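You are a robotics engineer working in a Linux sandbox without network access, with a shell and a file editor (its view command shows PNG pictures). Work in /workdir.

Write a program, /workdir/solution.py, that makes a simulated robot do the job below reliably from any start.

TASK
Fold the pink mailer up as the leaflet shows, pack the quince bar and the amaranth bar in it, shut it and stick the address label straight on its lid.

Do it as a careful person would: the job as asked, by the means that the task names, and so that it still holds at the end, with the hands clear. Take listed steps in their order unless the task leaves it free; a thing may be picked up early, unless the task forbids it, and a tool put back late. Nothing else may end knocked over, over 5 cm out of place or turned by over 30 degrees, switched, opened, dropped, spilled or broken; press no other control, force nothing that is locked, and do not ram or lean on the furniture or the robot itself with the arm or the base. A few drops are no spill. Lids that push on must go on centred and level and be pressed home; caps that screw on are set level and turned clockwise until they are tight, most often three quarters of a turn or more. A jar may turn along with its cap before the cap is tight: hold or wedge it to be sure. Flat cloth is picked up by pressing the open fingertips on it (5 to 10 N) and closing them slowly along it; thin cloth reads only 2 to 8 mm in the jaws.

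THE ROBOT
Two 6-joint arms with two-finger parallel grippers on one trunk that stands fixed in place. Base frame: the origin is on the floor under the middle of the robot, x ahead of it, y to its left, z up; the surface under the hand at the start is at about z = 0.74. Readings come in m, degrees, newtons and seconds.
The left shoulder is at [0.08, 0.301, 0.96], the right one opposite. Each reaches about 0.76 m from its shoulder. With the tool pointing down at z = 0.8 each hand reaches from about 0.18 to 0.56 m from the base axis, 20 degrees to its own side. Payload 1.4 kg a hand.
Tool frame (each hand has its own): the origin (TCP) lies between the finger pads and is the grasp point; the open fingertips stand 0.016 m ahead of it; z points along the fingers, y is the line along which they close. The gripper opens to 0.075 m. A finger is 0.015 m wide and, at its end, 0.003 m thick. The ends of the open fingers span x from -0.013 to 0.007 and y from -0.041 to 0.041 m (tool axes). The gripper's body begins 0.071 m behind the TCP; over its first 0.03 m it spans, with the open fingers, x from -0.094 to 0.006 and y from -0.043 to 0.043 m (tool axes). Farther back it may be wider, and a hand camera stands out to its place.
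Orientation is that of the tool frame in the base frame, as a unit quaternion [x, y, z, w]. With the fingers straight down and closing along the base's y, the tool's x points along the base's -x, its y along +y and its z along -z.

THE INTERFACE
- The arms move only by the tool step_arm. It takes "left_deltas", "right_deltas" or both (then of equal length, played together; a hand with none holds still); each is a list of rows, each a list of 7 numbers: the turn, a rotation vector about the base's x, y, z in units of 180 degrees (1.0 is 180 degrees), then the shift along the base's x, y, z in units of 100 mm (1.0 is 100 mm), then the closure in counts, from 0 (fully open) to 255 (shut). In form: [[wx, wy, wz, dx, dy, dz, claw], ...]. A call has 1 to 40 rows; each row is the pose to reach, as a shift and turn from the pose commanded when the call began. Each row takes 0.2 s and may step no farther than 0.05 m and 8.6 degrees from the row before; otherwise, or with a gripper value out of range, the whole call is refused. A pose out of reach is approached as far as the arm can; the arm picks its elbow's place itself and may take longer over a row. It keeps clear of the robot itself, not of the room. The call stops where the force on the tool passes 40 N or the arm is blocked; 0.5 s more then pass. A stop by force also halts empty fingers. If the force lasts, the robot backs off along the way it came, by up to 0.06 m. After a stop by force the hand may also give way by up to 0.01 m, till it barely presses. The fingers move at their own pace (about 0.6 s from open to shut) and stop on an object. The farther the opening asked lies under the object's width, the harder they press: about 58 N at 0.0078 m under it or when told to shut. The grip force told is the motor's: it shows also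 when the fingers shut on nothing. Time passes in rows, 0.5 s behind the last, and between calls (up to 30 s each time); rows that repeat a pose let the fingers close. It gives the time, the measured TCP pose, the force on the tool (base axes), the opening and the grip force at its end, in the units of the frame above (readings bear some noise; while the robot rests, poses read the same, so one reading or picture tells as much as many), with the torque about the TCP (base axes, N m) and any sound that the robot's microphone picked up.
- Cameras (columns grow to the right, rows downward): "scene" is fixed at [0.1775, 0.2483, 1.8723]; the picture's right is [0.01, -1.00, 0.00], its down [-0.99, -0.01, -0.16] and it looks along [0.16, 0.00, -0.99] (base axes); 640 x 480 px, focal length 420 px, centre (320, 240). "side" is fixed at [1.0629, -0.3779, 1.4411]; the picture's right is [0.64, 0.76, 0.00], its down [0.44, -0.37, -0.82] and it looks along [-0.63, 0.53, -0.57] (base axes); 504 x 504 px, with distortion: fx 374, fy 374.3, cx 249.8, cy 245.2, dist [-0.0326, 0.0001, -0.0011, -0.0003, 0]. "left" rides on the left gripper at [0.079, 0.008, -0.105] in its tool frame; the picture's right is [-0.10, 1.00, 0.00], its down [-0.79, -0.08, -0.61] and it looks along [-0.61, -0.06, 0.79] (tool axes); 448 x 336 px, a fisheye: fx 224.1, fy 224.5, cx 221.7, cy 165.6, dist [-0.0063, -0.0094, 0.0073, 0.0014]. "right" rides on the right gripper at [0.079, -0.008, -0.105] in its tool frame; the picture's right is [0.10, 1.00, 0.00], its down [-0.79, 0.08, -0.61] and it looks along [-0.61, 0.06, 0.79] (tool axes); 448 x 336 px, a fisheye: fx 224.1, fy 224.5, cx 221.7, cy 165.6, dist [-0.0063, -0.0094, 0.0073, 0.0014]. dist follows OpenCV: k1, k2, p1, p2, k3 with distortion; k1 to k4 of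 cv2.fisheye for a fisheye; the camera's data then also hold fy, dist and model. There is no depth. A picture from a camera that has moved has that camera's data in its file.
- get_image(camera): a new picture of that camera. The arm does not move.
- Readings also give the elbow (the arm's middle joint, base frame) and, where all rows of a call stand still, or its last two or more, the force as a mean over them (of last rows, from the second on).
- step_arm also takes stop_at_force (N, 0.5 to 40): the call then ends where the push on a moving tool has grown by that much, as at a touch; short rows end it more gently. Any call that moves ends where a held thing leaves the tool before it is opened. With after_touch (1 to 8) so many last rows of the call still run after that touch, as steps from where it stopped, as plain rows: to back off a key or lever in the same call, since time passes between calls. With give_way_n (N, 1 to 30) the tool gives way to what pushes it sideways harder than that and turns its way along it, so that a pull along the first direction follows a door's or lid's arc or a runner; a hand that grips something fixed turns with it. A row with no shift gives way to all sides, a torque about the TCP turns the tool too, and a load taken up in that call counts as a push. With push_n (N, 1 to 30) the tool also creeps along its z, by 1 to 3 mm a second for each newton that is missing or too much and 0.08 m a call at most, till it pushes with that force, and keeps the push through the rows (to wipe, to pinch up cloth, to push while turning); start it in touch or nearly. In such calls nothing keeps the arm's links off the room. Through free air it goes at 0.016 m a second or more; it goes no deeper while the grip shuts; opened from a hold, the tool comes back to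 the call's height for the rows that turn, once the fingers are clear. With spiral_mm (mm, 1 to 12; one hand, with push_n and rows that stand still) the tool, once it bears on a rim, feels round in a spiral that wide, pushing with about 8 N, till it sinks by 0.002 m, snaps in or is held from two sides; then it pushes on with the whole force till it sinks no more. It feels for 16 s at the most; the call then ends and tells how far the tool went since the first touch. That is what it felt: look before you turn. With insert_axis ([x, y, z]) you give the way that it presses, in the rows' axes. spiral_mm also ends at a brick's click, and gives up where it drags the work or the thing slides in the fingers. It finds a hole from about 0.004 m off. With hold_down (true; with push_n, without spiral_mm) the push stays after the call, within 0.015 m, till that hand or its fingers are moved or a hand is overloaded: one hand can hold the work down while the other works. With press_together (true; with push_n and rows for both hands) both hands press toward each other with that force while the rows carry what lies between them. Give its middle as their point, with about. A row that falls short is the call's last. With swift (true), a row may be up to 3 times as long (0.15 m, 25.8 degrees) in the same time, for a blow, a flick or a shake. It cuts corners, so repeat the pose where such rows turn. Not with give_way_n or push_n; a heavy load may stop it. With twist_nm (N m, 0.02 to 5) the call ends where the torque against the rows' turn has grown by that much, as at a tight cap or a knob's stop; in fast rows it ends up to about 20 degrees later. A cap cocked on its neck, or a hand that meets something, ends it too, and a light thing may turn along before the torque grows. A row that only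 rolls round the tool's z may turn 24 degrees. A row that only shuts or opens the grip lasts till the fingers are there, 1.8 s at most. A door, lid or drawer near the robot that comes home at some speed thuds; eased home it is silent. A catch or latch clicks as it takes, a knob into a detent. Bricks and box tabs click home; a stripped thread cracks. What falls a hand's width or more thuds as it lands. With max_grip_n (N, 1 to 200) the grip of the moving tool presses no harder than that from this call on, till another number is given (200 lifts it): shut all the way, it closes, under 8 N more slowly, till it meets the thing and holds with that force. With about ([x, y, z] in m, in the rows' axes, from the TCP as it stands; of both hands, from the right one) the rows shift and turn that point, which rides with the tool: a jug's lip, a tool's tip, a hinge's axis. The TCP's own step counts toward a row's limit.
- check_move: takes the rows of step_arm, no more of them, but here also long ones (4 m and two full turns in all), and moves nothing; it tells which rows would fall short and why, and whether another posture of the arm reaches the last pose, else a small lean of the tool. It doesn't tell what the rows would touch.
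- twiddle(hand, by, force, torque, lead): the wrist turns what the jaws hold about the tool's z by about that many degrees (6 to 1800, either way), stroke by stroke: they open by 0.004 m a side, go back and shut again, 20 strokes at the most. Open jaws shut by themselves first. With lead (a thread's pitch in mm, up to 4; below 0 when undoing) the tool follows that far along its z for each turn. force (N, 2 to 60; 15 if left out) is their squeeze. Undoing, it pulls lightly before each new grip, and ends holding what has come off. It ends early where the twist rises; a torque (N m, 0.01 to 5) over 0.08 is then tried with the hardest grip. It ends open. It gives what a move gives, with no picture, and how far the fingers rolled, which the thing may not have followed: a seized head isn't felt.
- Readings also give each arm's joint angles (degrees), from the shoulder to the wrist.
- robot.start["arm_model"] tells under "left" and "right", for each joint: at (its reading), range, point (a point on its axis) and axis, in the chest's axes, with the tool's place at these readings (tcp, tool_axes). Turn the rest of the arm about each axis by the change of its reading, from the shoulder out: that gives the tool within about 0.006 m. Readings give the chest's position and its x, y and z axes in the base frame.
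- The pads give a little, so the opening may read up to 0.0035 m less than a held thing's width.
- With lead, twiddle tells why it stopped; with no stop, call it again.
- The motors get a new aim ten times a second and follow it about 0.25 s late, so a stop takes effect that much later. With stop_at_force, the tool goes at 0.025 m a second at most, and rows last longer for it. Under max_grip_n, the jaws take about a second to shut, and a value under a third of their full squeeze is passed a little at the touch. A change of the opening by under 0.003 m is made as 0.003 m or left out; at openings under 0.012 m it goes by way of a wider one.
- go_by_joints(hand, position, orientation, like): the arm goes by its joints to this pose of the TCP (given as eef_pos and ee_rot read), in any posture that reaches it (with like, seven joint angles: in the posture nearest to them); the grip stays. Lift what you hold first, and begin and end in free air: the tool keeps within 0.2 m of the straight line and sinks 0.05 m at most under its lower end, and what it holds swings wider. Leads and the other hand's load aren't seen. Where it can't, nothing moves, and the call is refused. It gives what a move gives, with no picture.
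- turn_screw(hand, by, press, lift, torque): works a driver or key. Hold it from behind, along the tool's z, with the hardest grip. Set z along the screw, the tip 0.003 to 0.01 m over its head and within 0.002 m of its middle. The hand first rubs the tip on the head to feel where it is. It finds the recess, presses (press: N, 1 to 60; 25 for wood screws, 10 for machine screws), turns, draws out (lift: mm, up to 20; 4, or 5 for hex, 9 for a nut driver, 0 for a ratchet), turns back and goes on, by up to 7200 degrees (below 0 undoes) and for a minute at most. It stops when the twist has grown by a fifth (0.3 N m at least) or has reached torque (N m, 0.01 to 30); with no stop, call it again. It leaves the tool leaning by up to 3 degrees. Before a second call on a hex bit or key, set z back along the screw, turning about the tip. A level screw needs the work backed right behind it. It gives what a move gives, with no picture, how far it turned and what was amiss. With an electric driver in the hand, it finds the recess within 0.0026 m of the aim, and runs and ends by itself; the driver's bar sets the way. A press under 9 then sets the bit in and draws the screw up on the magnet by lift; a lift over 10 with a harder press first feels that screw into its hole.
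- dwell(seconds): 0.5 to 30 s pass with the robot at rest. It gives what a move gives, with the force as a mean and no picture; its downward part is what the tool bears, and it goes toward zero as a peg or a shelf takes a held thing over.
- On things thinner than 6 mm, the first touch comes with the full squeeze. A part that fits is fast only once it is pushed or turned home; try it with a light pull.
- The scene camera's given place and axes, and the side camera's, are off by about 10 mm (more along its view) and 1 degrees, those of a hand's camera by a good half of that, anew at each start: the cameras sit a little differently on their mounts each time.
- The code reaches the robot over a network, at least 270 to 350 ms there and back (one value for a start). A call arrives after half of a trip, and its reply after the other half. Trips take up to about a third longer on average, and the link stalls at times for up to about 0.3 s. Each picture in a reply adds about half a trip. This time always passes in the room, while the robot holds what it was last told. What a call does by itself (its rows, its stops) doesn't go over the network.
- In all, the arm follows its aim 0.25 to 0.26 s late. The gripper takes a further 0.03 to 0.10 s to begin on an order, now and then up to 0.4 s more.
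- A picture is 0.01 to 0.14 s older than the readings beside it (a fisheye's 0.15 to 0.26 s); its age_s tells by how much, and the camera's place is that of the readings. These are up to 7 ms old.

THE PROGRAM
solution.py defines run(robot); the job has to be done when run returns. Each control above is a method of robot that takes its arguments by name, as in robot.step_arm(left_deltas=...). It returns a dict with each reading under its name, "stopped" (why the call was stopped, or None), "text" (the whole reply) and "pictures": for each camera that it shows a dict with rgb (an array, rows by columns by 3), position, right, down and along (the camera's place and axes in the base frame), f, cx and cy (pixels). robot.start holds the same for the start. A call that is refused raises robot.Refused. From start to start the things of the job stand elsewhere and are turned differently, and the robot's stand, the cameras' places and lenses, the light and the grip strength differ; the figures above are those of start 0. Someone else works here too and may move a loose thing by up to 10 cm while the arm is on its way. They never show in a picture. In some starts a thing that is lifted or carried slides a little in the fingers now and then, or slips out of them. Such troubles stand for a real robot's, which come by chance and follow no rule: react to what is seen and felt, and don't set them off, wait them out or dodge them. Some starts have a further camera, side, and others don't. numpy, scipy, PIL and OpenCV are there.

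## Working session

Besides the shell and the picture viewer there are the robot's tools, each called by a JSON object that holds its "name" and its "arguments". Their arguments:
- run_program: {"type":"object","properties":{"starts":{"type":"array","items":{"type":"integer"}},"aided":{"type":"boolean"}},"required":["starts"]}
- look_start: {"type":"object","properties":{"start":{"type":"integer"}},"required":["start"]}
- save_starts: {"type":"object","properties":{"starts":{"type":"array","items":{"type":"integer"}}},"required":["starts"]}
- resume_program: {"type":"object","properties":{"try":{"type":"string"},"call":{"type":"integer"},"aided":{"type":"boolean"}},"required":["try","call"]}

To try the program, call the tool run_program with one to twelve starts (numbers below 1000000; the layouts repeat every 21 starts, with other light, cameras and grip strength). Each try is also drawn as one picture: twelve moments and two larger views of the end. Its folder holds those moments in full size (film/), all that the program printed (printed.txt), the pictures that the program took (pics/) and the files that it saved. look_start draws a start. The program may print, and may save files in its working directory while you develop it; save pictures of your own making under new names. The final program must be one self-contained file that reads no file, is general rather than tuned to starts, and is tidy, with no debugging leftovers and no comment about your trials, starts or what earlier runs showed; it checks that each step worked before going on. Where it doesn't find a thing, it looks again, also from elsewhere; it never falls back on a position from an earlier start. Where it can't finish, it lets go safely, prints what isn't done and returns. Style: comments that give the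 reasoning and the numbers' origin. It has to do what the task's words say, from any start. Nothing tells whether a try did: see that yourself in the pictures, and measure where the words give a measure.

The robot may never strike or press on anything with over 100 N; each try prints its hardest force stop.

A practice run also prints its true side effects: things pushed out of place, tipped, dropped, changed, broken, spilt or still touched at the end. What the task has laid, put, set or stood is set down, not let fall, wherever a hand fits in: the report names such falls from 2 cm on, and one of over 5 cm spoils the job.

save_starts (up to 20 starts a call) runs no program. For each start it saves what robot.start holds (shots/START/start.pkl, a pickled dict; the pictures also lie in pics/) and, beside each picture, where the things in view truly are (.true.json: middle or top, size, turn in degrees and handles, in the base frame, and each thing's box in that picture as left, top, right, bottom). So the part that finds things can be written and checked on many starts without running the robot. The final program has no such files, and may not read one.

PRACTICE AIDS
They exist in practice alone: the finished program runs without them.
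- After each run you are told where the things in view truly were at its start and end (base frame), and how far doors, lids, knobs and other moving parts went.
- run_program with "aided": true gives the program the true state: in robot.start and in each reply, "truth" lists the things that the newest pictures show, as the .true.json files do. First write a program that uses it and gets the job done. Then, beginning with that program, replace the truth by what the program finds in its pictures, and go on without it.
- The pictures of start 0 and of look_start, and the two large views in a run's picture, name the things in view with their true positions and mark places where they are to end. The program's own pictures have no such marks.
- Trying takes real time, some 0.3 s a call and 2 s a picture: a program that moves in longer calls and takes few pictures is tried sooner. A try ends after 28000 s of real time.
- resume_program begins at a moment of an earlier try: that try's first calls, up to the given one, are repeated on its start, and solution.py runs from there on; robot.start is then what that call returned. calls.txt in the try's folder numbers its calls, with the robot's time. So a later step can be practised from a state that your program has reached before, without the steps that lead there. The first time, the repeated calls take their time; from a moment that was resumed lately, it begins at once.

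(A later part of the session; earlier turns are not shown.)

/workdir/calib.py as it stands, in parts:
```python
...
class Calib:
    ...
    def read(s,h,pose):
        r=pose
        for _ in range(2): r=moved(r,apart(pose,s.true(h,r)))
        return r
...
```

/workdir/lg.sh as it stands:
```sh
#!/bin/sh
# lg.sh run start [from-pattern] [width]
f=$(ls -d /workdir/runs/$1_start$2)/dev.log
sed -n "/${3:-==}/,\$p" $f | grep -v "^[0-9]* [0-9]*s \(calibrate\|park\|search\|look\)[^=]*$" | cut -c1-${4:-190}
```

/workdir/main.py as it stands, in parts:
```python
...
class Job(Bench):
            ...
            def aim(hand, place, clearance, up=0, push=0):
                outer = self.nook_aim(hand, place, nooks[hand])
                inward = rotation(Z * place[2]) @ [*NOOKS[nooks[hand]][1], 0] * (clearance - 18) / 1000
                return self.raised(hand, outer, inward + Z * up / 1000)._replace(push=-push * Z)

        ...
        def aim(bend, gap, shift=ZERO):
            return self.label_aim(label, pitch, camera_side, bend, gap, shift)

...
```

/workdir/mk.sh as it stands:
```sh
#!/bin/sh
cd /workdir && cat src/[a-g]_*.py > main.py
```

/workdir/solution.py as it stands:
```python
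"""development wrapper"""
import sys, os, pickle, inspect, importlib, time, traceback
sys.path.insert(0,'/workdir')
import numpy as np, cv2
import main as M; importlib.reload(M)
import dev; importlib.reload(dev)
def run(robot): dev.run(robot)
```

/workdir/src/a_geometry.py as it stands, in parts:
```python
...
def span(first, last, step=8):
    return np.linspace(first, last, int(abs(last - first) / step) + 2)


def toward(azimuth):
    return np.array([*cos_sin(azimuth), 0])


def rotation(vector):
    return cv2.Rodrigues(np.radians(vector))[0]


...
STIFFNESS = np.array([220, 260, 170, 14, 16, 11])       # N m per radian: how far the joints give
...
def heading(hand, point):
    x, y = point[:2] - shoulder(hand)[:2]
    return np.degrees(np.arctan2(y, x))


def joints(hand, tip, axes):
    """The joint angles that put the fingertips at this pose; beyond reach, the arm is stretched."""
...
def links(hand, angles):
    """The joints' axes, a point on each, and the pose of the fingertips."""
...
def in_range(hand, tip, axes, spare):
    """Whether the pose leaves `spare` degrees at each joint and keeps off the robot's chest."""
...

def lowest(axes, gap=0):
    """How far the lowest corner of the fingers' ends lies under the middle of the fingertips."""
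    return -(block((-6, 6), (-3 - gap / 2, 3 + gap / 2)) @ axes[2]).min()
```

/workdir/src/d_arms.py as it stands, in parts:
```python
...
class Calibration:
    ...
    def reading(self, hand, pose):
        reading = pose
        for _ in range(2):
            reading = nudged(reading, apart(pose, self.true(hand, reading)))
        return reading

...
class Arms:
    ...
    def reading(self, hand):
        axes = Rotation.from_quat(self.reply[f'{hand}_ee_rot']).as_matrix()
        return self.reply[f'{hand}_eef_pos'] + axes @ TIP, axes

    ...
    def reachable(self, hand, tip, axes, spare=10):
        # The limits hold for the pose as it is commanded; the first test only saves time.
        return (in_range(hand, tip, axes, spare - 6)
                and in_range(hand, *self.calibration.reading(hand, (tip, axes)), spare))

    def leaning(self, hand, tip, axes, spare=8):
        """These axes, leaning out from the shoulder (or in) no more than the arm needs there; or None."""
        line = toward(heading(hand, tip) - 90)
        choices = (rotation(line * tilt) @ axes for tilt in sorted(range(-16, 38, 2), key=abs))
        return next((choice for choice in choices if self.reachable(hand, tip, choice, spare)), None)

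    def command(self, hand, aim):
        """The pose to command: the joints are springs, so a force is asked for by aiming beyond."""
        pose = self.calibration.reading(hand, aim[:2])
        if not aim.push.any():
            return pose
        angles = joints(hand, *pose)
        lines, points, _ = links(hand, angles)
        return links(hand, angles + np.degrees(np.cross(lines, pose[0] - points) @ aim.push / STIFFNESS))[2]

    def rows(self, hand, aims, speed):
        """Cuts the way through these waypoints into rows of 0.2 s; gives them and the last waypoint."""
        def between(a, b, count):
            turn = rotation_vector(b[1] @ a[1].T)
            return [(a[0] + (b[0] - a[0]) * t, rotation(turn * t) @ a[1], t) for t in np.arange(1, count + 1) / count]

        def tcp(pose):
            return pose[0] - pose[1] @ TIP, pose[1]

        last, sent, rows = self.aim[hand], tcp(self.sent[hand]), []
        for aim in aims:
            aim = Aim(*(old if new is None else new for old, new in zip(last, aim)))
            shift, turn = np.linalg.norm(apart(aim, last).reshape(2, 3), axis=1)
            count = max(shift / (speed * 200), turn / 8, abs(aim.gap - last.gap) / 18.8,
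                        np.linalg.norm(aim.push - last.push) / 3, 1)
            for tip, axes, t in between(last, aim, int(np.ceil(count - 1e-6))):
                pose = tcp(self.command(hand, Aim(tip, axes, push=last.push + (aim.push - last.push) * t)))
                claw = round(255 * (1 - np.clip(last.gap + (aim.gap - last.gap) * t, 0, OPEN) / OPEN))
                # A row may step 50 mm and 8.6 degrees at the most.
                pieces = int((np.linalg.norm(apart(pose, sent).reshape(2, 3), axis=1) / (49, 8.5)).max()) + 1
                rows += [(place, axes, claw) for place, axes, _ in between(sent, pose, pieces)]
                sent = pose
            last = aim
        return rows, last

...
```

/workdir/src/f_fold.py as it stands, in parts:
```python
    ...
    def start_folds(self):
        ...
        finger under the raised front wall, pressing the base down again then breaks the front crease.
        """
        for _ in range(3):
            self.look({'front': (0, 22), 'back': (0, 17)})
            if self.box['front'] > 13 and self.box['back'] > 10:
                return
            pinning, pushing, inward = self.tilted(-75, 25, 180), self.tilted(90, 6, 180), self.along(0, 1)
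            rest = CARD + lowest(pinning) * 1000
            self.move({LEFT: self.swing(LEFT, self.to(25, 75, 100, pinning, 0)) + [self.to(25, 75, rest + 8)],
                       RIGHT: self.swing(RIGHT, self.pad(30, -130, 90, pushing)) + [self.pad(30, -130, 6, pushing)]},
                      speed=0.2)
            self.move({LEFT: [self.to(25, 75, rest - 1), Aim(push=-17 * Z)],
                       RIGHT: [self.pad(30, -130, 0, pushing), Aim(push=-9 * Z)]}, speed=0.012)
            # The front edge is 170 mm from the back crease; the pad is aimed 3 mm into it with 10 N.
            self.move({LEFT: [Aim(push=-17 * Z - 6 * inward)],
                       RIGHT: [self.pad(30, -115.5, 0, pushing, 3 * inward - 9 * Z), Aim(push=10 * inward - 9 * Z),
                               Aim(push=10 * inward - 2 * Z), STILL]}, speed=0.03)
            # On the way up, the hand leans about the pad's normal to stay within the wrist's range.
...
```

```bash
cd /workdir && python - <<'E'
p='src/a_geometry.py'; s=open(p).read()
s=s.replace('''def lowest(axes, gap=0):''','''def leans(hand, tip, axes, farthest):
    """These axes as they are, and then leaning ever more out from the shoulder, or in toward it."""
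    line = toward(heading(hand, tip) - 90)
    return (rotation(line * tilt) @ axes for tilt in sorted(span(-farthest / 2, farthest, farthest / 19.5), key=abs))


def lowest(axes, gap=0):''')
s=s.replace("sorted(span(-farthest / 2, farthest, farthest / 19.5), key=abs))","sorted(np.arange(-8, 19) * farthest / 18, key=abs))")
open(p,'w').write(s)
p='src/d_arms.py'; s=open(p).read()
old=s[s.index("    def leaning("):s.index("    def rows(")]
new='''    def leaning(self, hand, tip, axes, spare=8):
        """These axes with no more lean than the arm needs at that place; None if no lean will do."""
        return next((axes for axes in leans(hand, tip, axes, 36) if self.reachable(hand, tip, axes, spare)), None)

    def command(self, hand, aim):
        """The pose to command: the joints are springs, so a force is asked for by aiming beyond."""
        tip, axes = self.calibration.reading(hand, aim[:2])
        if aim.push.any():
            angles = joints(hand, tip, axes)
            lines, points, _ = links(hand, angles)
            tip, axes = links(hand, angles + np.degrees(np.cross(lines, tip - points) @ aim.push / STIFFNESS))[2]
        # At the end of the arm's reach, a few degrees of lean do less harm than falling short.
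        return tip, next((axes for axes in leans(hand, tip, axes, 12) if in_range(hand, tip, axes, 1)), axes)

'''
s=s.replace(old,new); open(p,'w').write(s)
E
sed -i 's/self.pad(30, /self.pad(-30, /g; s/self.to(25, 75/self.to(-25, 75/g' src/f_fold.py; ./mk.sh; python dry2.py | grep start_f; echo; python dry2.py 0.037 0 0 | grep start_f;  sed -i 's/self.pad(-30, /self.pad(30, /g; s/self.to(-25, 75/self.to(25, 75/g' src/f_fold.py; ./mk.sh
```

```text
(no output)
```

```bash
cd /workdir && python dry2.py 0.037 0 0 | head -5; grep -n "30, -132\|self.pad(30" src/f_fold.py | cut -c1-150; sed -n '1259,1275p' main.py | cut -c1-120
```

```text
  start_folds:1264 {'r elbow': (41, 26)} 30
  start_folds:1270 {'r elbow': (47, 7)} 10
  start_folds:1274 {'r elbow': (33, 13)} 14
  start_folds:1278 {'r elbow': (32, 1)} 7
  pin:1185 {'r table': (2, 7)} 8
97:                       RIGHT: self.swing(RIGHT, self.pad(30, -130, 90, pushing)) + [self.pad(30, -130, 6, pushing)]},
100:                       RIGHT: [self.pad(30, -130, 0, pushing), Aim(push=-9 * Z)]}, speed=0.012)
103:                       RIGHT: [self.pad(30, -115.5, 0, pushing, 3 * inward - 9 * Z), Aim(push=10 * inward - 9 * Z),
106:            self.go(RIGHT, *(self.pad(30, 51.5 - 167 * c, 167 * s, rotation(-18 * s * inward) @ pushing,
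111:            self.go(RIGHT, self.to(30, -132, 70), self.to(30, -130, 18, self.tilted(86, 40, 180), 0),
            self.look({'front': (0, 22), 'back': (0, 17)})
            if self.box['front'] > 13 and self.box['back'] > 10:
                return
            pinning, pushing, inward = self.tilted(-75, 25, 180), self.tilted(90, 6, 180), self.along(0, 1)
            rest = CARD + lowest(pinning) * 1000
            self.move({LEFT: self.swing(LEFT, self.to(25, 75, 100, pinning, 0)) + [self.to(25, 75, rest + 8)],
                       RIGHT: self.swing(RIGHT, self.pad(30, -130, 90, pushing)) + [self.pad(30, -130, 6, pushing)]},
                      speed=0.2)
            self.move({LEFT: [self.to(25, 75, rest - 1), Aim(push=-17 * Z)],
                       RIGHT: [self.pad(30, -130, 0, pushing), Aim(push=-9 * Z)]}, speed=0.012)
            # The front edge is 170 mm from the back crease; the pad is aimed 3 mm into it with 10 N.
            self.move({LEFT: [Aim(push=-17 * Z - 6 * inward)],
                       RIGHT: [self.pad(30, -115.5, 0, pushing, 3 * inward - 9 * Z), Aim(push=10 * inward - 9 * Z),
                               Aim(push=10 * inward - 2 * Z), STILL]}, speed=0.03)
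            # On the way up, the hand leans about the pad's normal to stay within the wrist's range.
            self.go(RIGHT, *(self.pad(30, 51.5 - 167 * c, 167 * s, rotation(-18 * s * inward) @ pushing,
                                      10 * (inward * c - Z * s))
```

```bash
cd /workdir && sed -i 's/self.pad(30, /self.pad(-30, /g; s/self.to(25, 75/self.to(-25, 75/g' src/f_fold.py; ./mk.sh; echo '{"until":"raise the front","tries":2}' > cfg.json; (time python tmp/s1.py) 2>&1 | cut -c1-150 | awk 'NR<=21 || /cannot|not come|real/'
```

```text
0 260 63 [(1,23,385,0)] {'r elbow': 33,'l elbow': 32}
1 310 -83 [(12,34,385,0)] {'l elbow': 32,'r elbow': 33}
2 260 -68 [(7,29,385,0)] {'r elbow': 33}
3 260 -112 [(15,34,388,-28),(0,11,385,0)] {'r elbow': 30}
4 260 142 [(4,48,385,0)] {'r elbow': 26,'l elbow': 32}
5 310 89 [(2,28,385,0)] {'r elbow': 26,'l elbow': 32}
6 260 -137 [(14,39,388,-28),(0,11,385,0)] {'l elbow': 27,'r elbow': 30}
7 210 112 [(2,45,385,0)] {'r elbow': 34,'l elbow': 32}
8 310 -25 [(1,14,385,0)] {'r elbow': 31}
9 210 -71 [(6,21,385,0)] {'r elbow': 33}
10 260 1 [(1,17,385,0)] {'l elbow': 29,'l table': 8}
11 310 158 [(10,41,414,40),(0,12,385,0)] {'r elbow': 25,'l elbow': 32}
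12 210 165 [(10,37,414,40),(0,12,385,0)] {'r elbow': 25,'l elbow': 32}
13 310 -180 [(20,55,414,40),(0,10,385,0)] {'r elbow': 29,'l elbow': 32}
14 260 170 [(9,41,414,40),(0,12,385,0)] {'r elbow': 29,'l elbow': 32}
15 210 15 [(1,15,385,0)] {'l elbow': 32}
16 310 44 [(2,33,385,0)] {'l elbow': 26}
17 360 136 [(14,39,451,40),(0,12,422,0)] {'r elbow': 25,'l elbow': 30}
18 260 -82 [(12,37,385,0)] {'r elbow': 33}
19 310 -63 [(8,26,385,0)] {'r elbow': 33}
20 210 -102 [(12,38,385,0)] {'r elbow': 33}
17 360 -175 [(40,28,387,-128),(1,2,387,-128),(1,2,387,-128),(1,2,387,-128),(1,2,387,-128),'the blank does not come to its'] {'l elbow': 33}
real	1m22.490s
```

{"name": "run_program", "arguments": {"starts": [17,4,0], "aided": true}}

```text
start 17: the program ran to its end; ended at 607 s after 221 calls; force stops 1, the hardest at 42 N; side effects: none; picture: runs/078_start17/film.png
truly, at the start (base frame, m): pink mailer middle [0.504, -0.013, 0.741], turned 136.0 degrees; quince bar middle [0.671, 0.196, 0.75], turned 145.0 degrees; pink mailer inside top [0.501, -0.016, 0.743], turned 136.0 degrees; amaranth bar middle [0.598, 0.357, 0.749], turned 78.0 degrees; address label middle [0.459, -0.403, 0.815], turned -80.0 degrees; pink mailer right lid wing middle [0.313, -0.062, 0.741], turned to 0.0 degrees (shut 90.0, open 0.0); pink mailer tuck flap middle [0.33, -0.191, 0.741], turned to -0.0 degrees (shut 90.0, open 0.0); pink mailer lid middle [0.386, -0.134, 0.741], turned to -0.0 degrees (shut 90.0, open 0.0); pink mailer right back ear middle [0.369, 0.002, 0.741], turned to 0.0 degrees (shut 90.0, open 0.0); pink mailer right inner wall middle [0.364, 0.124, 0.741], turned to -0.0 degrees (shut 90.0, open 0.0); pink mailer back wall middle [0.444,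 -0.074, 0.741], turned to -0.0 degrees (shut 90.0, open 0.0); pink mailer right wall top middle [0.39, 0.099, 0.741], turned to -0.0 degrees (shut 90.0, open 0.0); pink mailer right outer wall middle [0.417, 0.073, 0.741], turned to -0.0 degrees (shut 90.0, open 0.0); pink mailer left lid wing middle [0.459, -0.205, 0.741], turned to 0.0 degrees (shut 90.0, open 0.0); pink mailer right front ear middle [0.486, 0.122, 0.741], turned to -0.0 degrees (shut 90.0, open 0.0); pink mailer left back ear middle [0.522, -0.148, 0.741], turned to 0.0 degrees (shut 90.0, open 0.0)
truly, at the end (base frame, m): pink mailer middle [0.417, 0.086, 0.754], turned 4.0 degrees; quince bar middle [0.525, 0.471, 0.75], turned -179.0 degrees; pink mailer inside top [0.416, 0.09, 0.754], turned 4.0 degrees; amaranth bar middle [0.394, 0.449, 0.749], turned -179.0 degrees; address label middle [0.459, -0.403, 0.815], turned -80.0 degrees; pink mailer tuck flap middle [0.398, 0.333, 0.742], turned to -0.0 degrees (shut 90.0, open 0.0); label feeder middle [0.502, -0.395, 0.777], turned -80.0 degrees; pink mailer left lid wing middle [0.302, 0.245, 0.742], turned to 0.1 degrees (shut 90.0, open 0.0); pink mailer lid middle [0.404, 0.253, 0.742], turned to -0.1 degrees (shut 90.0, open 0.0)
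truly, parts that move: pink mailer right lid wing turns from 90 (shut) to 0 (open) degrees: 0 at the start, 0 to 0.4 on the way, 0.3 at the end; pink mailer tuck flap turns from 90 (shut) to 0 (open) degrees: -0 at the start, -0 to -0 on the way, -0 at the end; pink mailer lid turns from 90 (shut) to 0 (open) degrees: -0 at the start, -0.8 to 0.1 on the way, -0.1 at the end; pink mailer right back ear turns from 90 (shut) to 0 (open) degrees: 0 at the start, -0.9 to 0.2 on the way, 0.2 at the end; pink mailer right inner wall turns from 90 (shut) to 0 (open) degrees: -0 at the start, -0 to 0.2 on the way, 0.1 at the end; pink mailer back wall turns from 90 (shut) to 0 (open) degrees: -0 at the start, -0 to 50.9 on the way, 13.9 at the end; pink mailer right wall top turns from 90 (shut) to 0 (open) degrees: -0 at the start, -0 to 0.2 on the way, 0.1 at the end; pink mailer right outer wall turns from 90 (shut) to 0 (open) degrees: -0 at the start, -0.2 to 2.3 on the way, 0.7 at the end
Trouble while trying to bring the blank within reach: stopped in row 8 (left hand): the force on the tool passed its limit at 42 N (the readings are from after the stop); the commanded pose is now the measured one
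Trouble while trying to start the folds: the walls do not come off the table
Trouble while trying to start the folds: the walls do not come off the table
Not done: start the folds; raise the back wall; raise the front wall; fold the ears; fold the left side wall; fold the right side wall; pack the quince bar; pack the amaranth bar; fold the right wing; fold the left wing; shut the lid; stick the label on

start 4: the program ran to its end; ended at 202 s after 77 calls; force stops 2, the hardest at 47 N; side effects: none; picture: runs/078_start4/film.png
truly, at the start (base frame, m): pink mailer middle [0.437, 0.025, 0.741], turned 142.0 degrees; quince bar middle [0.43, 0.295, 0.75], turned -56.0 degrees; pink mailer inside top [0.434, 0.022, 0.743], turned 142.0 degrees; amaranth bar middle [0.327, 0.413, 0.749], turned 65.0 degrees; address label middle [0.48, -0.339, 0.815], turned -63.0 degrees; pink mailer right front ear middle [0.403, 0.158, 0.741], turned to -0.0 degrees (shut 90.0, open 0.0); pink mailer right lid wing middle [0.253, -0.046, 0.741], turned to 0.0 degrees (shut 90.0, open 0.0); pink mailer right inner wall middle [0.281, 0.145, 0.741], turned to -0.0 degrees (shut 90.0, open 0.0); pink mailer right wall top middle [0.31, 0.123, 0.741], turned to -0.0 degrees (shut 90.0, open 0.0); pink mailer right outer wall middle [0.34, 0.1, 0.741], turned to -0.0 degrees (shut 90.0, open 0.0); pink mailer right back ear middle [0.3, 0.025, 0.741], turned to 0.0 degrees (shut 90.0, open 0.0); pink mailer lid middle [0.333, -0.109, 0.741], turned to -0.0 degrees (shut 90.0, open 0.0); pink mailer tuck flap middle [0.284, -0.172, 0.741], turned to -0.0 degrees (shut 90.0, open 0.0); pink mailer back wall middle [0.385, -0.042, 0.741], turned to -0.0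 degrees (shut 90.0, open 0.0); pink mailer front wall middle [0.489, 0.093, 0.741], turned to 0.0 degrees (shut 90.0, open 0.0); pink mailer left lid wing middle [0.415, -0.171, 0.741], turned to 0.0 degrees (shut 90.0, open 0.0)
truly, at the end (base frame, m): pink mailer middle [0.417, 0.076, 0.742], turned 62.0 degrees; quince bar middle [0.399, 0.467, 0.75], turned -1.0 degrees; pink mailer inside top [0.413, 0.078, 0.743], turned 62.0 degrees; amaranth bar middle [0.529, 0.469, 0.749], turned 1.0 degrees; address label middle [0.48, -0.339, 0.815], turned -63.0 degrees; pink mailer right lid wing middle [0.314, 0.245, 0.742], turned to 0.1 degrees (shut 90.0, open 0.0); pink mailer tuck flap middle [0.195, 0.192, 0.741], turned to -0.0 degrees (shut 90.0, open 0.0); label feeder middle [0.518, -0.319, 0.777], turned -63.0 degrees; pink mailer right back ear middle [0.392, 0.211, 0.742], turned to 0.2 degrees (shut 90.0, open 0.0)
truly, parts that move: pink mailer right front ear turns from 90 (shut) to 0 (open) degrees: -0 at the start, -0 to 1.3 on the way, 0.2 at the end; pink mailer right lid wing turns from 90 (shut) to 0 (open) degrees: 0 at the start, 0 to 0.1 on the way, 0.1 at the end; pink mailer right inner wall turns from 90 (shut) to 0 (open) degrees: -0 at the start, -0 to 0.1 on the way, 0.1 at the end; pink mailer right wall top turns from 90 (shut) to 0 (open) degrees: -0 at the start, -0 to 0.5 on the way, 0.4 at the end; pink mailer right outer wall turns from 90 (shut) to 0 (open) degrees: -0 at the start, -0.1 to 0.1 on the way, 0.1 at the end; pink mailer right back ear turns from 90 (shut) to 0 (open) degrees: 0 at the start, 0 to 0.2 on the way, 0.2 at the end; pink mailer lid turns from 90 (shut) to 0 (open) degrees: -0 at the start, -0.1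 to -0 on the way, -0.1 at the end; pink mailer tuck flap turns from 90 (shut) to 0 (open) degrees: -0 at the start, -0 to -0 on the way, -0 at the end
Trouble while trying to bring the blank within reach: stopped in row 15 (right hand): the force on the tool passed its limit at 47 N (the readings are from after the stop); the commanded pose is now the measured one
Trouble while trying to bring the blank within reach: stopped in row 35 (left hand): the force on the tool passed its limit at 40 N (the readings are from after the stop); the commanded pose is now the measured one
Not done: bring the blank within reach; start the folds; raise the back wall; raise the front wall; fold the ears; fold the left side wall; fold the right side wall; pack the quince bar; pack the amaranth bar; fold the right wing; fold the left wing; shut the lid; stick the label on

start 0: the program ran to its end; ended at 505 s after 189 calls; force stops 0; side effects: none; picture: runs/078_start0/film.png
truly, at the start (base frame, m): pink mailer middle [0.494, 0.119, 0.741], turned 63.0 degrees; quince bar middle [0.501, 0.56, 0.75], turned 117.0 degrees; pink mailer inside top [0.49, 0.121, 0.743], turned 63.0 degrees; amaranth bar middle [0.365, 0.464, 0.749], turned -1.0 degrees; address label middle [0.411, -0.248, 0.815], turned -89.0 degrees; pink mailer left back ear middle [0.37, 0.062, 0.741], turned to 0.0 degrees (shut 90.0, open 0.0); pink mailer right lid wing middle [0.39, 0.287, 0.741], turned to 0.0 degrees (shut 90.0, open 0.0); pink mailer left lid wing middle [0.297, 0.105, 0.741], turned to 0.0 degrees (shut 90.0, open 0.0); pink mailer left inner wall middle [0.404, -0.055, 0.741], turned to -0.0 degrees (shut 90.0, open 0.0); pink mailer left wall top middle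 [0.421, -0.023, 0.741], turned to -0.0 degrees (shut 90.0, open 0.0); pink mailer tuck flap middle [0.271, 0.233, 0.741], turned to -0.0 degrees (shut 90.0, open 0.0); pink mailer lid middle [0.343, 0.197, 0.741], turned to -0.0 degrees (shut 90.0, open 0.0); pink mailer left outer wall middle [0.438, 0.01, 0.741], turned to -0.0 degrees (shut 90.0, open 0.0); pink mailer right back ear middle [0.468, 0.254, 0.741], turned to 0.0 degrees (shut 90.0, open 0.0); pink mailer back wall middle [0.417, 0.158, 0.741], turned to -0.0 degrees (shut 90.0, open 0.0); pink mailer left front ear middle [0.519, -0.015, 0.741], turned to -0.0 degrees (shut 90.0, open 0.0)
truly, at the end (base frame, m): pink mailer middle [0.394, 0.076, 0.753], turned 3.0 degrees; quince bar middle [0.501, 0.56, 0.75], turned 117.0 degrees; pink mailer inside top [0.393, 0.08, 0.754], turned 3.0 degrees; amaranth bar middle [0.365, 0.464, 0.749], turned -1.0 degrees; address label middle [0.411, -0.248, 0.815], turned -89.0 degrees; pink mailer tuck flap middle [0.379, 0.323, 0.742], turned to 0.1 degrees (shut 90.0, open 0.0); pink mailer left lid wing middle [0.282, 0.237, 0.742], turned to 0.3 degrees (shut 90.0, open 0.0); pink mailer lid middle [0.384, 0.243, 0.742], turned to -0.0 degrees (shut 90.0, open 0.0); label feeder middle [0.454, -0.247, 0.777], turned -89.0 degrees
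truly, parts that move: pink mailer left back ear turns from 90 (shut) to 0 (open) degrees: 0 at the start, -0.3 to 0.2 on the way, 0.2 at the end; pink mailer right lid wing turns from 90 (shut) to 0 (open) degrees: 0 at the start, 0 to 0.1 on the way, 0.1 at the end; pink mailer left lid wing turns from 90 (shut) to 0 (open) degrees: 0 at the start, 0 to 0.3 on the way, 0.3 at the end; pink mailer left inner wall turns from 90 (shut) to 0 (open) degrees: -0 at the start, -0 to -0 on the way, 0 at the end; pink mailer left wall top turns from 90 (shut) to 0 (open) degrees: -0 at the start, -0 to 1.1 on the way, 0.6 at the end; pink mailer tuck flap turns from 90 (shut) to 0 (open) degrees: -0 at the start, -0 to 0.1 on the way, 0.1 at the end; pink mailer lid turns from 90 (shut) to 0 (open) degrees: -0 at the start, -0.3 to 0.2 on the way, -0 at the end; pink mailer left outer wall turns from 90 (shut) to 0 (open) degrees: -0 at the start, -0.1 to 4.5 on the way, 0.7 at the end
Trouble while trying to start the folds: the walls do not come off the table
Trouble while trying to start the folds: the walls do not come off the table
Not done: start the folds; raise the back wall; raise the front wall; fold the ears; fold the left side wall; fold the right side wall; pack the quince bar; pack the amaranth bar; fold the right wing; fold the left wing; shut the lid; stick the label on
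```

```bash
cd /workdir && ./lg.sh 078 4 "== bring" 150 | head -28; echo; ./lg.sh 078 17 "== bring" 150 | head -9; echo; ./lg.sh 078 0 "== start" 150 | head -32
```

```text
== bring the blank within reach (call 53)
   look {'x': 439, 'y': 25, 'yaw': 142} true (437, 25, 142) {}
55 121s bring_blank:1157 L[154,74,14]w0f2 
56 129s bring_blank:1157 R[-142,-77,16]w0f13 
   look {'x': 439, 'y': 25, 'yaw': 142} true (437, 25, 142) {}
58 132s bring_blank:1160 L[153,74,3]w0f12 R[-139,-71,-3]w0f11 
59 136s bring_blank:1161 L[169,16,3]w0f4 R[-124,-69,-3]w0f9 STOP stopped in row 15 (right hand): the force on the tool passed its limit at 47 N (the r
   TROUBLE stopped in row 15 (right hand): the force on the tool passed its limit at 47 N (the readings are from after the stop); the commanded pose i
   BACK OFF
60 138s back_off:933 L[169,18,5]w12f3 R[-126,-69,-2]w12f7 
61 143s back_off:939 L[235,-77,144]w12f2 box=(436,56,134)
62 148s back_off:939 R[-169,28,138]w12f6 box=(431,57,135)
64 153s settle:771<back_off 
65 154s settle:771<back_off 
   look {'x': 433, 'y': 57, 'yaw': 135} true (431, 57, 135) {}
67 162s bring_blank:1157 L[158,-69,14]w0f3 
68 168s bring_blank:1157 R[-145,69,14]w0f2 
   look {'x': 433, 'y': 57, 'yaw': 135} true (431, 57, 135) {}
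70 171s bring_blank:1160 L[158,-69,1]w0f9 R[-145,70,-3]w0f8 
71 179s bring_blank:1161 L[9,-152,1]w0f6 R[43,139,3]w0f2 STOP stopped in row 35 (left hand): the force on the tool passed its limit at 40 N (the readi
   TROUBLE stopped in row 35 (left hand): the force on the tool passed its limit at 40 N (the readings are from after the stop); the commanded pose is
   BACK OFF
72 185s back_off:933 L[9,-154,2]w8f6 R[45,140,3]w12f4 box=(417,77,63)
73 190s back_off:939 L[82,-223,143]w12f9 
74 195s back_off:939 R[-29,215,144]w12f4 
76 200s settle:771<back_off 
77 202s settle:771<back_off 

== bring the blank within reach (call 53)
   look {'x': 505, 'y': -19, 'yaw': 135} true (504, -13, 136) {}
55 128s bring_blank:1157 L[152,-65,15]w0f2 
56 134s bring_blank:1157 R[-153,73,14]w0f10 
   look {'x': 505, 'y': -19, 'yaw': 135} true (504, -13, 136) {}
58 137s bring_blank:1160 L[151,-65,1]w0f9 R[-152,72,0]w0f10 
59 146s bring_blank:1161 L[173,-183,0]w0f20 R[48,70,4]w0f15 box=(475,95,101)
60 149s bring_blank:1161 L[171,-179,1]w0f7 R[94,91,7]w0f7 STOP stopped in row 8 (left hand): the force on the tool passed its limit at 42 N (the readi
   TROUBLE stopped in row 8 (left hand): the force on the tool passed its limit at 42 N (the readings are from after the stop); the commanded pose is 

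== start the folds (call 95)
   look {'x': 384, 'y': 85, 'yaw': 3, 'front': 1, 'back': -1} true (396, 80, 4) {'front': 0, 'back': 0}
97 215s start_folds:1264 L[-25,74,12]w0f2 R[-30,-100,10]w60f2 
98 218s start_folds:1267 L[-28,76,2]w0f23 R[-31,-102,1]w60f11 
99 220s start_folds:1270 L[-27,74,3]w0f24 R[-31,-85,3]w60f10 
100 224s start_folds:1274 R[-33,-19,130]w60f7 box=(395,99,4,'tilt51') LO=4 back=50 front=8
101 227s start_folds:1277 
102 229s start_folds:1278 L[-28,75,3]w0f20 R[-31,-57,135]w60f7 box=(395,82,3,'tilt18') back=18 RO=3 front=1
103 233s start_folds:1279 R[29,-90,19]w0f3 box=(395,83,4,'tilt21') back=21
104 237s start_folds:1281 L[46,11,86]w0f5 box=(395,83,4,'tilt22') LO=1
105 242s pin:1185<start_folds L[41,11,1]w0f20 box=(395,80,4) front=38
106 244s start_folds:1283 R[30,-86,37]w0f5 front=52
107 247s start_folds:1284 R[29,-135,109]w0f5 front=24
108 251s start_folds:1286 L[10,150,160]w0f3 box=(395,84,4,'tilt21')
   look {'x': 386, 'y': 86, 'yaw': 4, 'front': 39, 'back': -2} true (395, 84, 4, 'tilt21') {'front': 24, 'back': 21}
111 262s start_folds:1264 L[-26,75,14]w0f2 R[-30,-99,11]w60f5 box=(395,80,4,'tilt2')
112 265s start_folds:1267 L[-29,76,2]w0f21 R[-30,-101,2]w60f10 box=(395,80,4) back=0 front=11
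113 268s start_folds:1270 L[-29,74,3]w0f23 R[-30,-81,4]w60f7 front=17
114 272s start_folds:1274 R[-32,-9,131]w60f9 box=(394,95,4,'tilt45') LO=4 back=45 front=31
115 275s start_folds:1277 
116 277s start_folds:1278 L[-29,75,3]w0f23 R[-31,-56,136]w60f6 box=(395,80,4,'tilt12') back=12 front=20
117 281s start_folds:1279 R[28,-89,18]w0f6 box=(395,80,4,'tilt13')
118 284s start_folds:1281 L[44,11,85]w0f5 box=(395,80,4,'tilt14') LO=1
119 289s pin:1185<start_folds L[41,12,1]w0f20 box=(395,79,4) front=42
120 291s start_folds:1283 R[31,-85,36]w0f5 front=53
121 294s start_folds:1284 R[27,-134,108]w0f2 front=24
122 298s start_folds:1286 L[10,151,159]w0f6 box=(395,81,4,'tilt13')
   look {'x': 385, 'y': 84, 'yaw': 3, 'front': 28, 'back': -1} true (395, 81, 4, 'tilt13') {'front': 24, 'back': 13}
125 310s start_folds:1264 L[-25,75,14]w0f2 R[-29,-99,11]w60f2 box=(395,79,4,'tilt2')
126 313s start_folds:1267 L[-29,77,2]w0f24 R[-31,-101,2]w60f12 box=(395,79,4) back=0 front=11
127 316s start_folds:1270 L[-27,75,3]w0f23 R[-30,-79,5]w61f9 front=20
128 319s start_folds:1274 R[-32,-9,131]w60f5 box=(394,93,4,'tilt44') LO=4 back=44 front=32
```

```bash
cd /workdir && grep -n "def " steps.py lib.py | cut -c1-140 | head -60; ls *.py *.md *.txt 2>/dev/null | tr '\n' ' '; grep -l -i "drag" runs/0[0-6]*/solution.py | tr '\n' ' '
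```

```text
steps.py:4:def heading(h,p): return np.degrees(np.arctan2(p[1]-0.3*SIDE[h],p[0]-0.06))
steps.py:5:def natural(h,p,least=0,need=12):
steps.py:11:def low(R,opening=0):
steps.py:14:def park(b,*hands,up=0.06):
steps.py:18:def swing(b,h,p,R,claw=None):
steps.py:26:def nook(pose,i,gap):
steps.py:29:def blank_path(st,goal):
steps.py:34:def cage_stroke(b,goal,edge=0.26):
steps.py:49:    def wp(h,pose,gap,z):
steps.py:57:def hold(b,h,p,R,depth=6):
steps.py:60:def resync(b,poses):
steps.py:63:def arc(hinge,n,r,A,off=(0,0)):
steps.py:66:def W(b,pts): return [(b.B(*p),) for p in pts]
steps.py:67:def claw_of(mm): return int(round(255*(1-mm/75)))
steps.py:68:def pad(R,opening):
steps.py:71:def edge_lift(b,h,hinge,n,L,R,opening=0,top=45,pre=14,probe=False):
steps.py:81:def angle(b,name):
steps.py:84:def hold(b,h,p,R,N=20):
steps.py:87:def probe(b,h,hinge,n,L,R,opening,N,name,A=(4,8,12),down=5,pic=None):
steps.py:99:def strut(b,h,hinge,n,L,R,opening,N,A,down=7,v=0.03,back=0.6,wait=0,then=()):
steps.py:113:def unhold(b,h,up=0.05): b.mv(**{h:[(None,None,None,O),(b.goal[h][0]+Z*up,)]},v=0.08)
steps.py:115:def face(H,n,r,a,off=4.5):
steps.py:118:def normal(b,n,a): c,s=sc(a); return b.V(*(-np.array(n)*s),c)
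steps.py:119:def sweep(b,H,n,r,A,N=4,R=None): return [(b.B(*face(H,n,r,a)),R,None,normal(b,n,a)*N) for a in A]
steps.py:120:def felt(b,h,H,n):
steps.py:123:def span(a,b,step=8): return np.linspace(a,b,int(abs(b-a)/step)+2)
steps.py:124:def overfold(b,h,H,n,r,top,dwell=7):
steps.py:129:def on(st,name,x,y,off=4.5):
steps.py:132:def mir(s,a,t,c): return (a,t,c) if s>0 else (180-a,t,180-c)
steps.py:133:def carry(b,h,goal,x=-35,cam=180):
steps.py:142:def upright(b,s,lam,back=30): return rot(b.V(0,s,0),lam)@b.RB(90,back,270)
steps.py:143:def brace(b,s,**other):
steps.py:147:def unbrace(b,s): b.mv(**{HANDS[s<0]:[(None,None,None,O),(b.B(-55*s,-50,130),)]},v=0.15)
steps.py:148:def ears(b,s):
steps.py:152:        def wp(a,off=4.5,N=3):
steps.py:161:def walls(b):
steps.py:186:def square(b,s,front=True):
steps.py:196:def side(b,s):
steps.py:198:    def lead(x,z,lam,w,F=(0,0)): return (B(x+w/2*sc(lam)[0],y,z-w/2*sc(lam)[1]),upright(b,s,lam),claw_of(w),b.V(-s*F[0],0,-F[1]
steps.py:199:    def wp(beta,r,lam,w,N=4):
steps.py:211:def seat(b,s):
steps.py:224:def shut(st,S): st.update({'outer'+S:90,'top'+S:90,'inner'+S:90,'fear'+S:90,'bear'+S:90,'front':89,'back':89})
steps.py:225:def clear(b,**kw):
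steps.py:227:def slide(b,h,goal):
steps.py:232:def pack(b,c,yaw,floor,thick):
steps.py:241:def tri(b,tag,s=1):
steps.py:243:def clamp(b,s,**other):
steps.py:248:def unclamp(b,s):
steps.py:251:def wing(b,s):
steps.py:253:    def wp(a,rear=56,z=120):
steps.py:261:def lidpt(lam,r,tau=None,off=4.5):
steps.py:266:def lid(b):
steps.py:268:    def P(lam,r,N=1):
steps.py:270:    def T(lam,tau,N,r=52,off=4.5):
steps.py:280:    def E(y,z,lean,N): return (B(X0,y,z),rot(b.V(1,0,0),lean)@b.RB(0,30,180),255,b.V(0,N,0))
steps.py:284:    def V(p,q,N=0):
steps.py:286:    def VV(lam,tau,N,up=0,r=40): return V(lidpt(lam,r,tau,1.5+up)[0],lidpt(lam,99.5-r,None,1.5+up)[0],N)
steps.py:299:def padpt(b,s,x,z,F=None,y=-30):
steps.py:302:def crease(b,s):
steps.py:310:def rise(b,s):
NOTES.md calib.py cam.py dev.py dry.py dry2.py kin.py lib.py log.txt main.py model.py mont.py opt.py shape.py solution.py steps.py wrapper.py runs/038_start2/solution.py 
```

```bash
cd /workdir && sed -n '4,10p;34,56p' steps.py | cut -c1-230
```

```text
def heading(h,p): return np.degrees(np.arctan2(p[1]-0.3*SIDE[h],p[0]-0.06))
def natural(h,p,least=0,need=12):
    """most upright tool pose that reaches p"""
    for t in range(least,50,3):
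        R=tool(heading(h,p),t); q=ik(h,p-R@TIP,R)
        if q is not None and min((q-LIM[:,0]).min(),(LIM[:,1]-q).min())>need and q[2]<150: return R,t
    return None,99
def cage_stroke(b,goal,edge=0.26):
    path=blank_path(b.st,goal); best=None
    for pair in PAIRS:
        for i,j in (pair,pair[::-1]):
            n=0; cost=0; off=[False,False]
            for k,pose in enumerate(path):
                l,r=nook(pose,i,7),nook(pose,j,7); d=l-r
                if abs(np.degrees(np.arctan2(d[0],d[1])))>72: break
                t=max(natural('left',l)[1],natural('right',r)[1])
                if t>25 or min(l[0],r[0])<0.24: break
                now=[p[0]<edge+0.015 for p in (l,r)]
                if any(o and not w for o,w in zip(off,now)): break
                off=now; n=k+1; cost=max(cost,t)
            if n and (best is None or n-cost/100>best[0]): best=(n-cost/100,n,i,j)
    _,n,i,j=best; path=path[:n]; idx={'left':i,'right':j}; print('stroke',best,np.round(path[-1],3))
    def wp(h,pose,gap,z):
        p=nook(pose,idx[h],gap); R=tool(heading(h,p),tilt[h]); return (p+Z*(z/1000+low(R)),R,255)
    tilt={h:max(natural(h,nook(q,idx[h],18))[1] for q in path) for h in HANDS}
    b.mv(**{h:[wp(h,path[0],18,100),wp(h,path[0],18,8)] for h in HANDS},v=0.15)
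    b.mv(**{h:[wp(h,path[0],18,-3)] for h in HANDS},v=0.01); b.say('down')
    b.mv(**{h:[wp(h,q,2,-3) for q in path] for h in HANDS},v=0.06); b.say('moved')
    b.mv(**{h:[wp(h,path[-1],20,-1),wp(h,path[-1],20,15)] for h in HANDS},v=0.04)
    park(b); b.st.update(zip(('x','y','yaw'),path[-1])); relook(b,reaches=(20,20,12,8,5,3,3))
```

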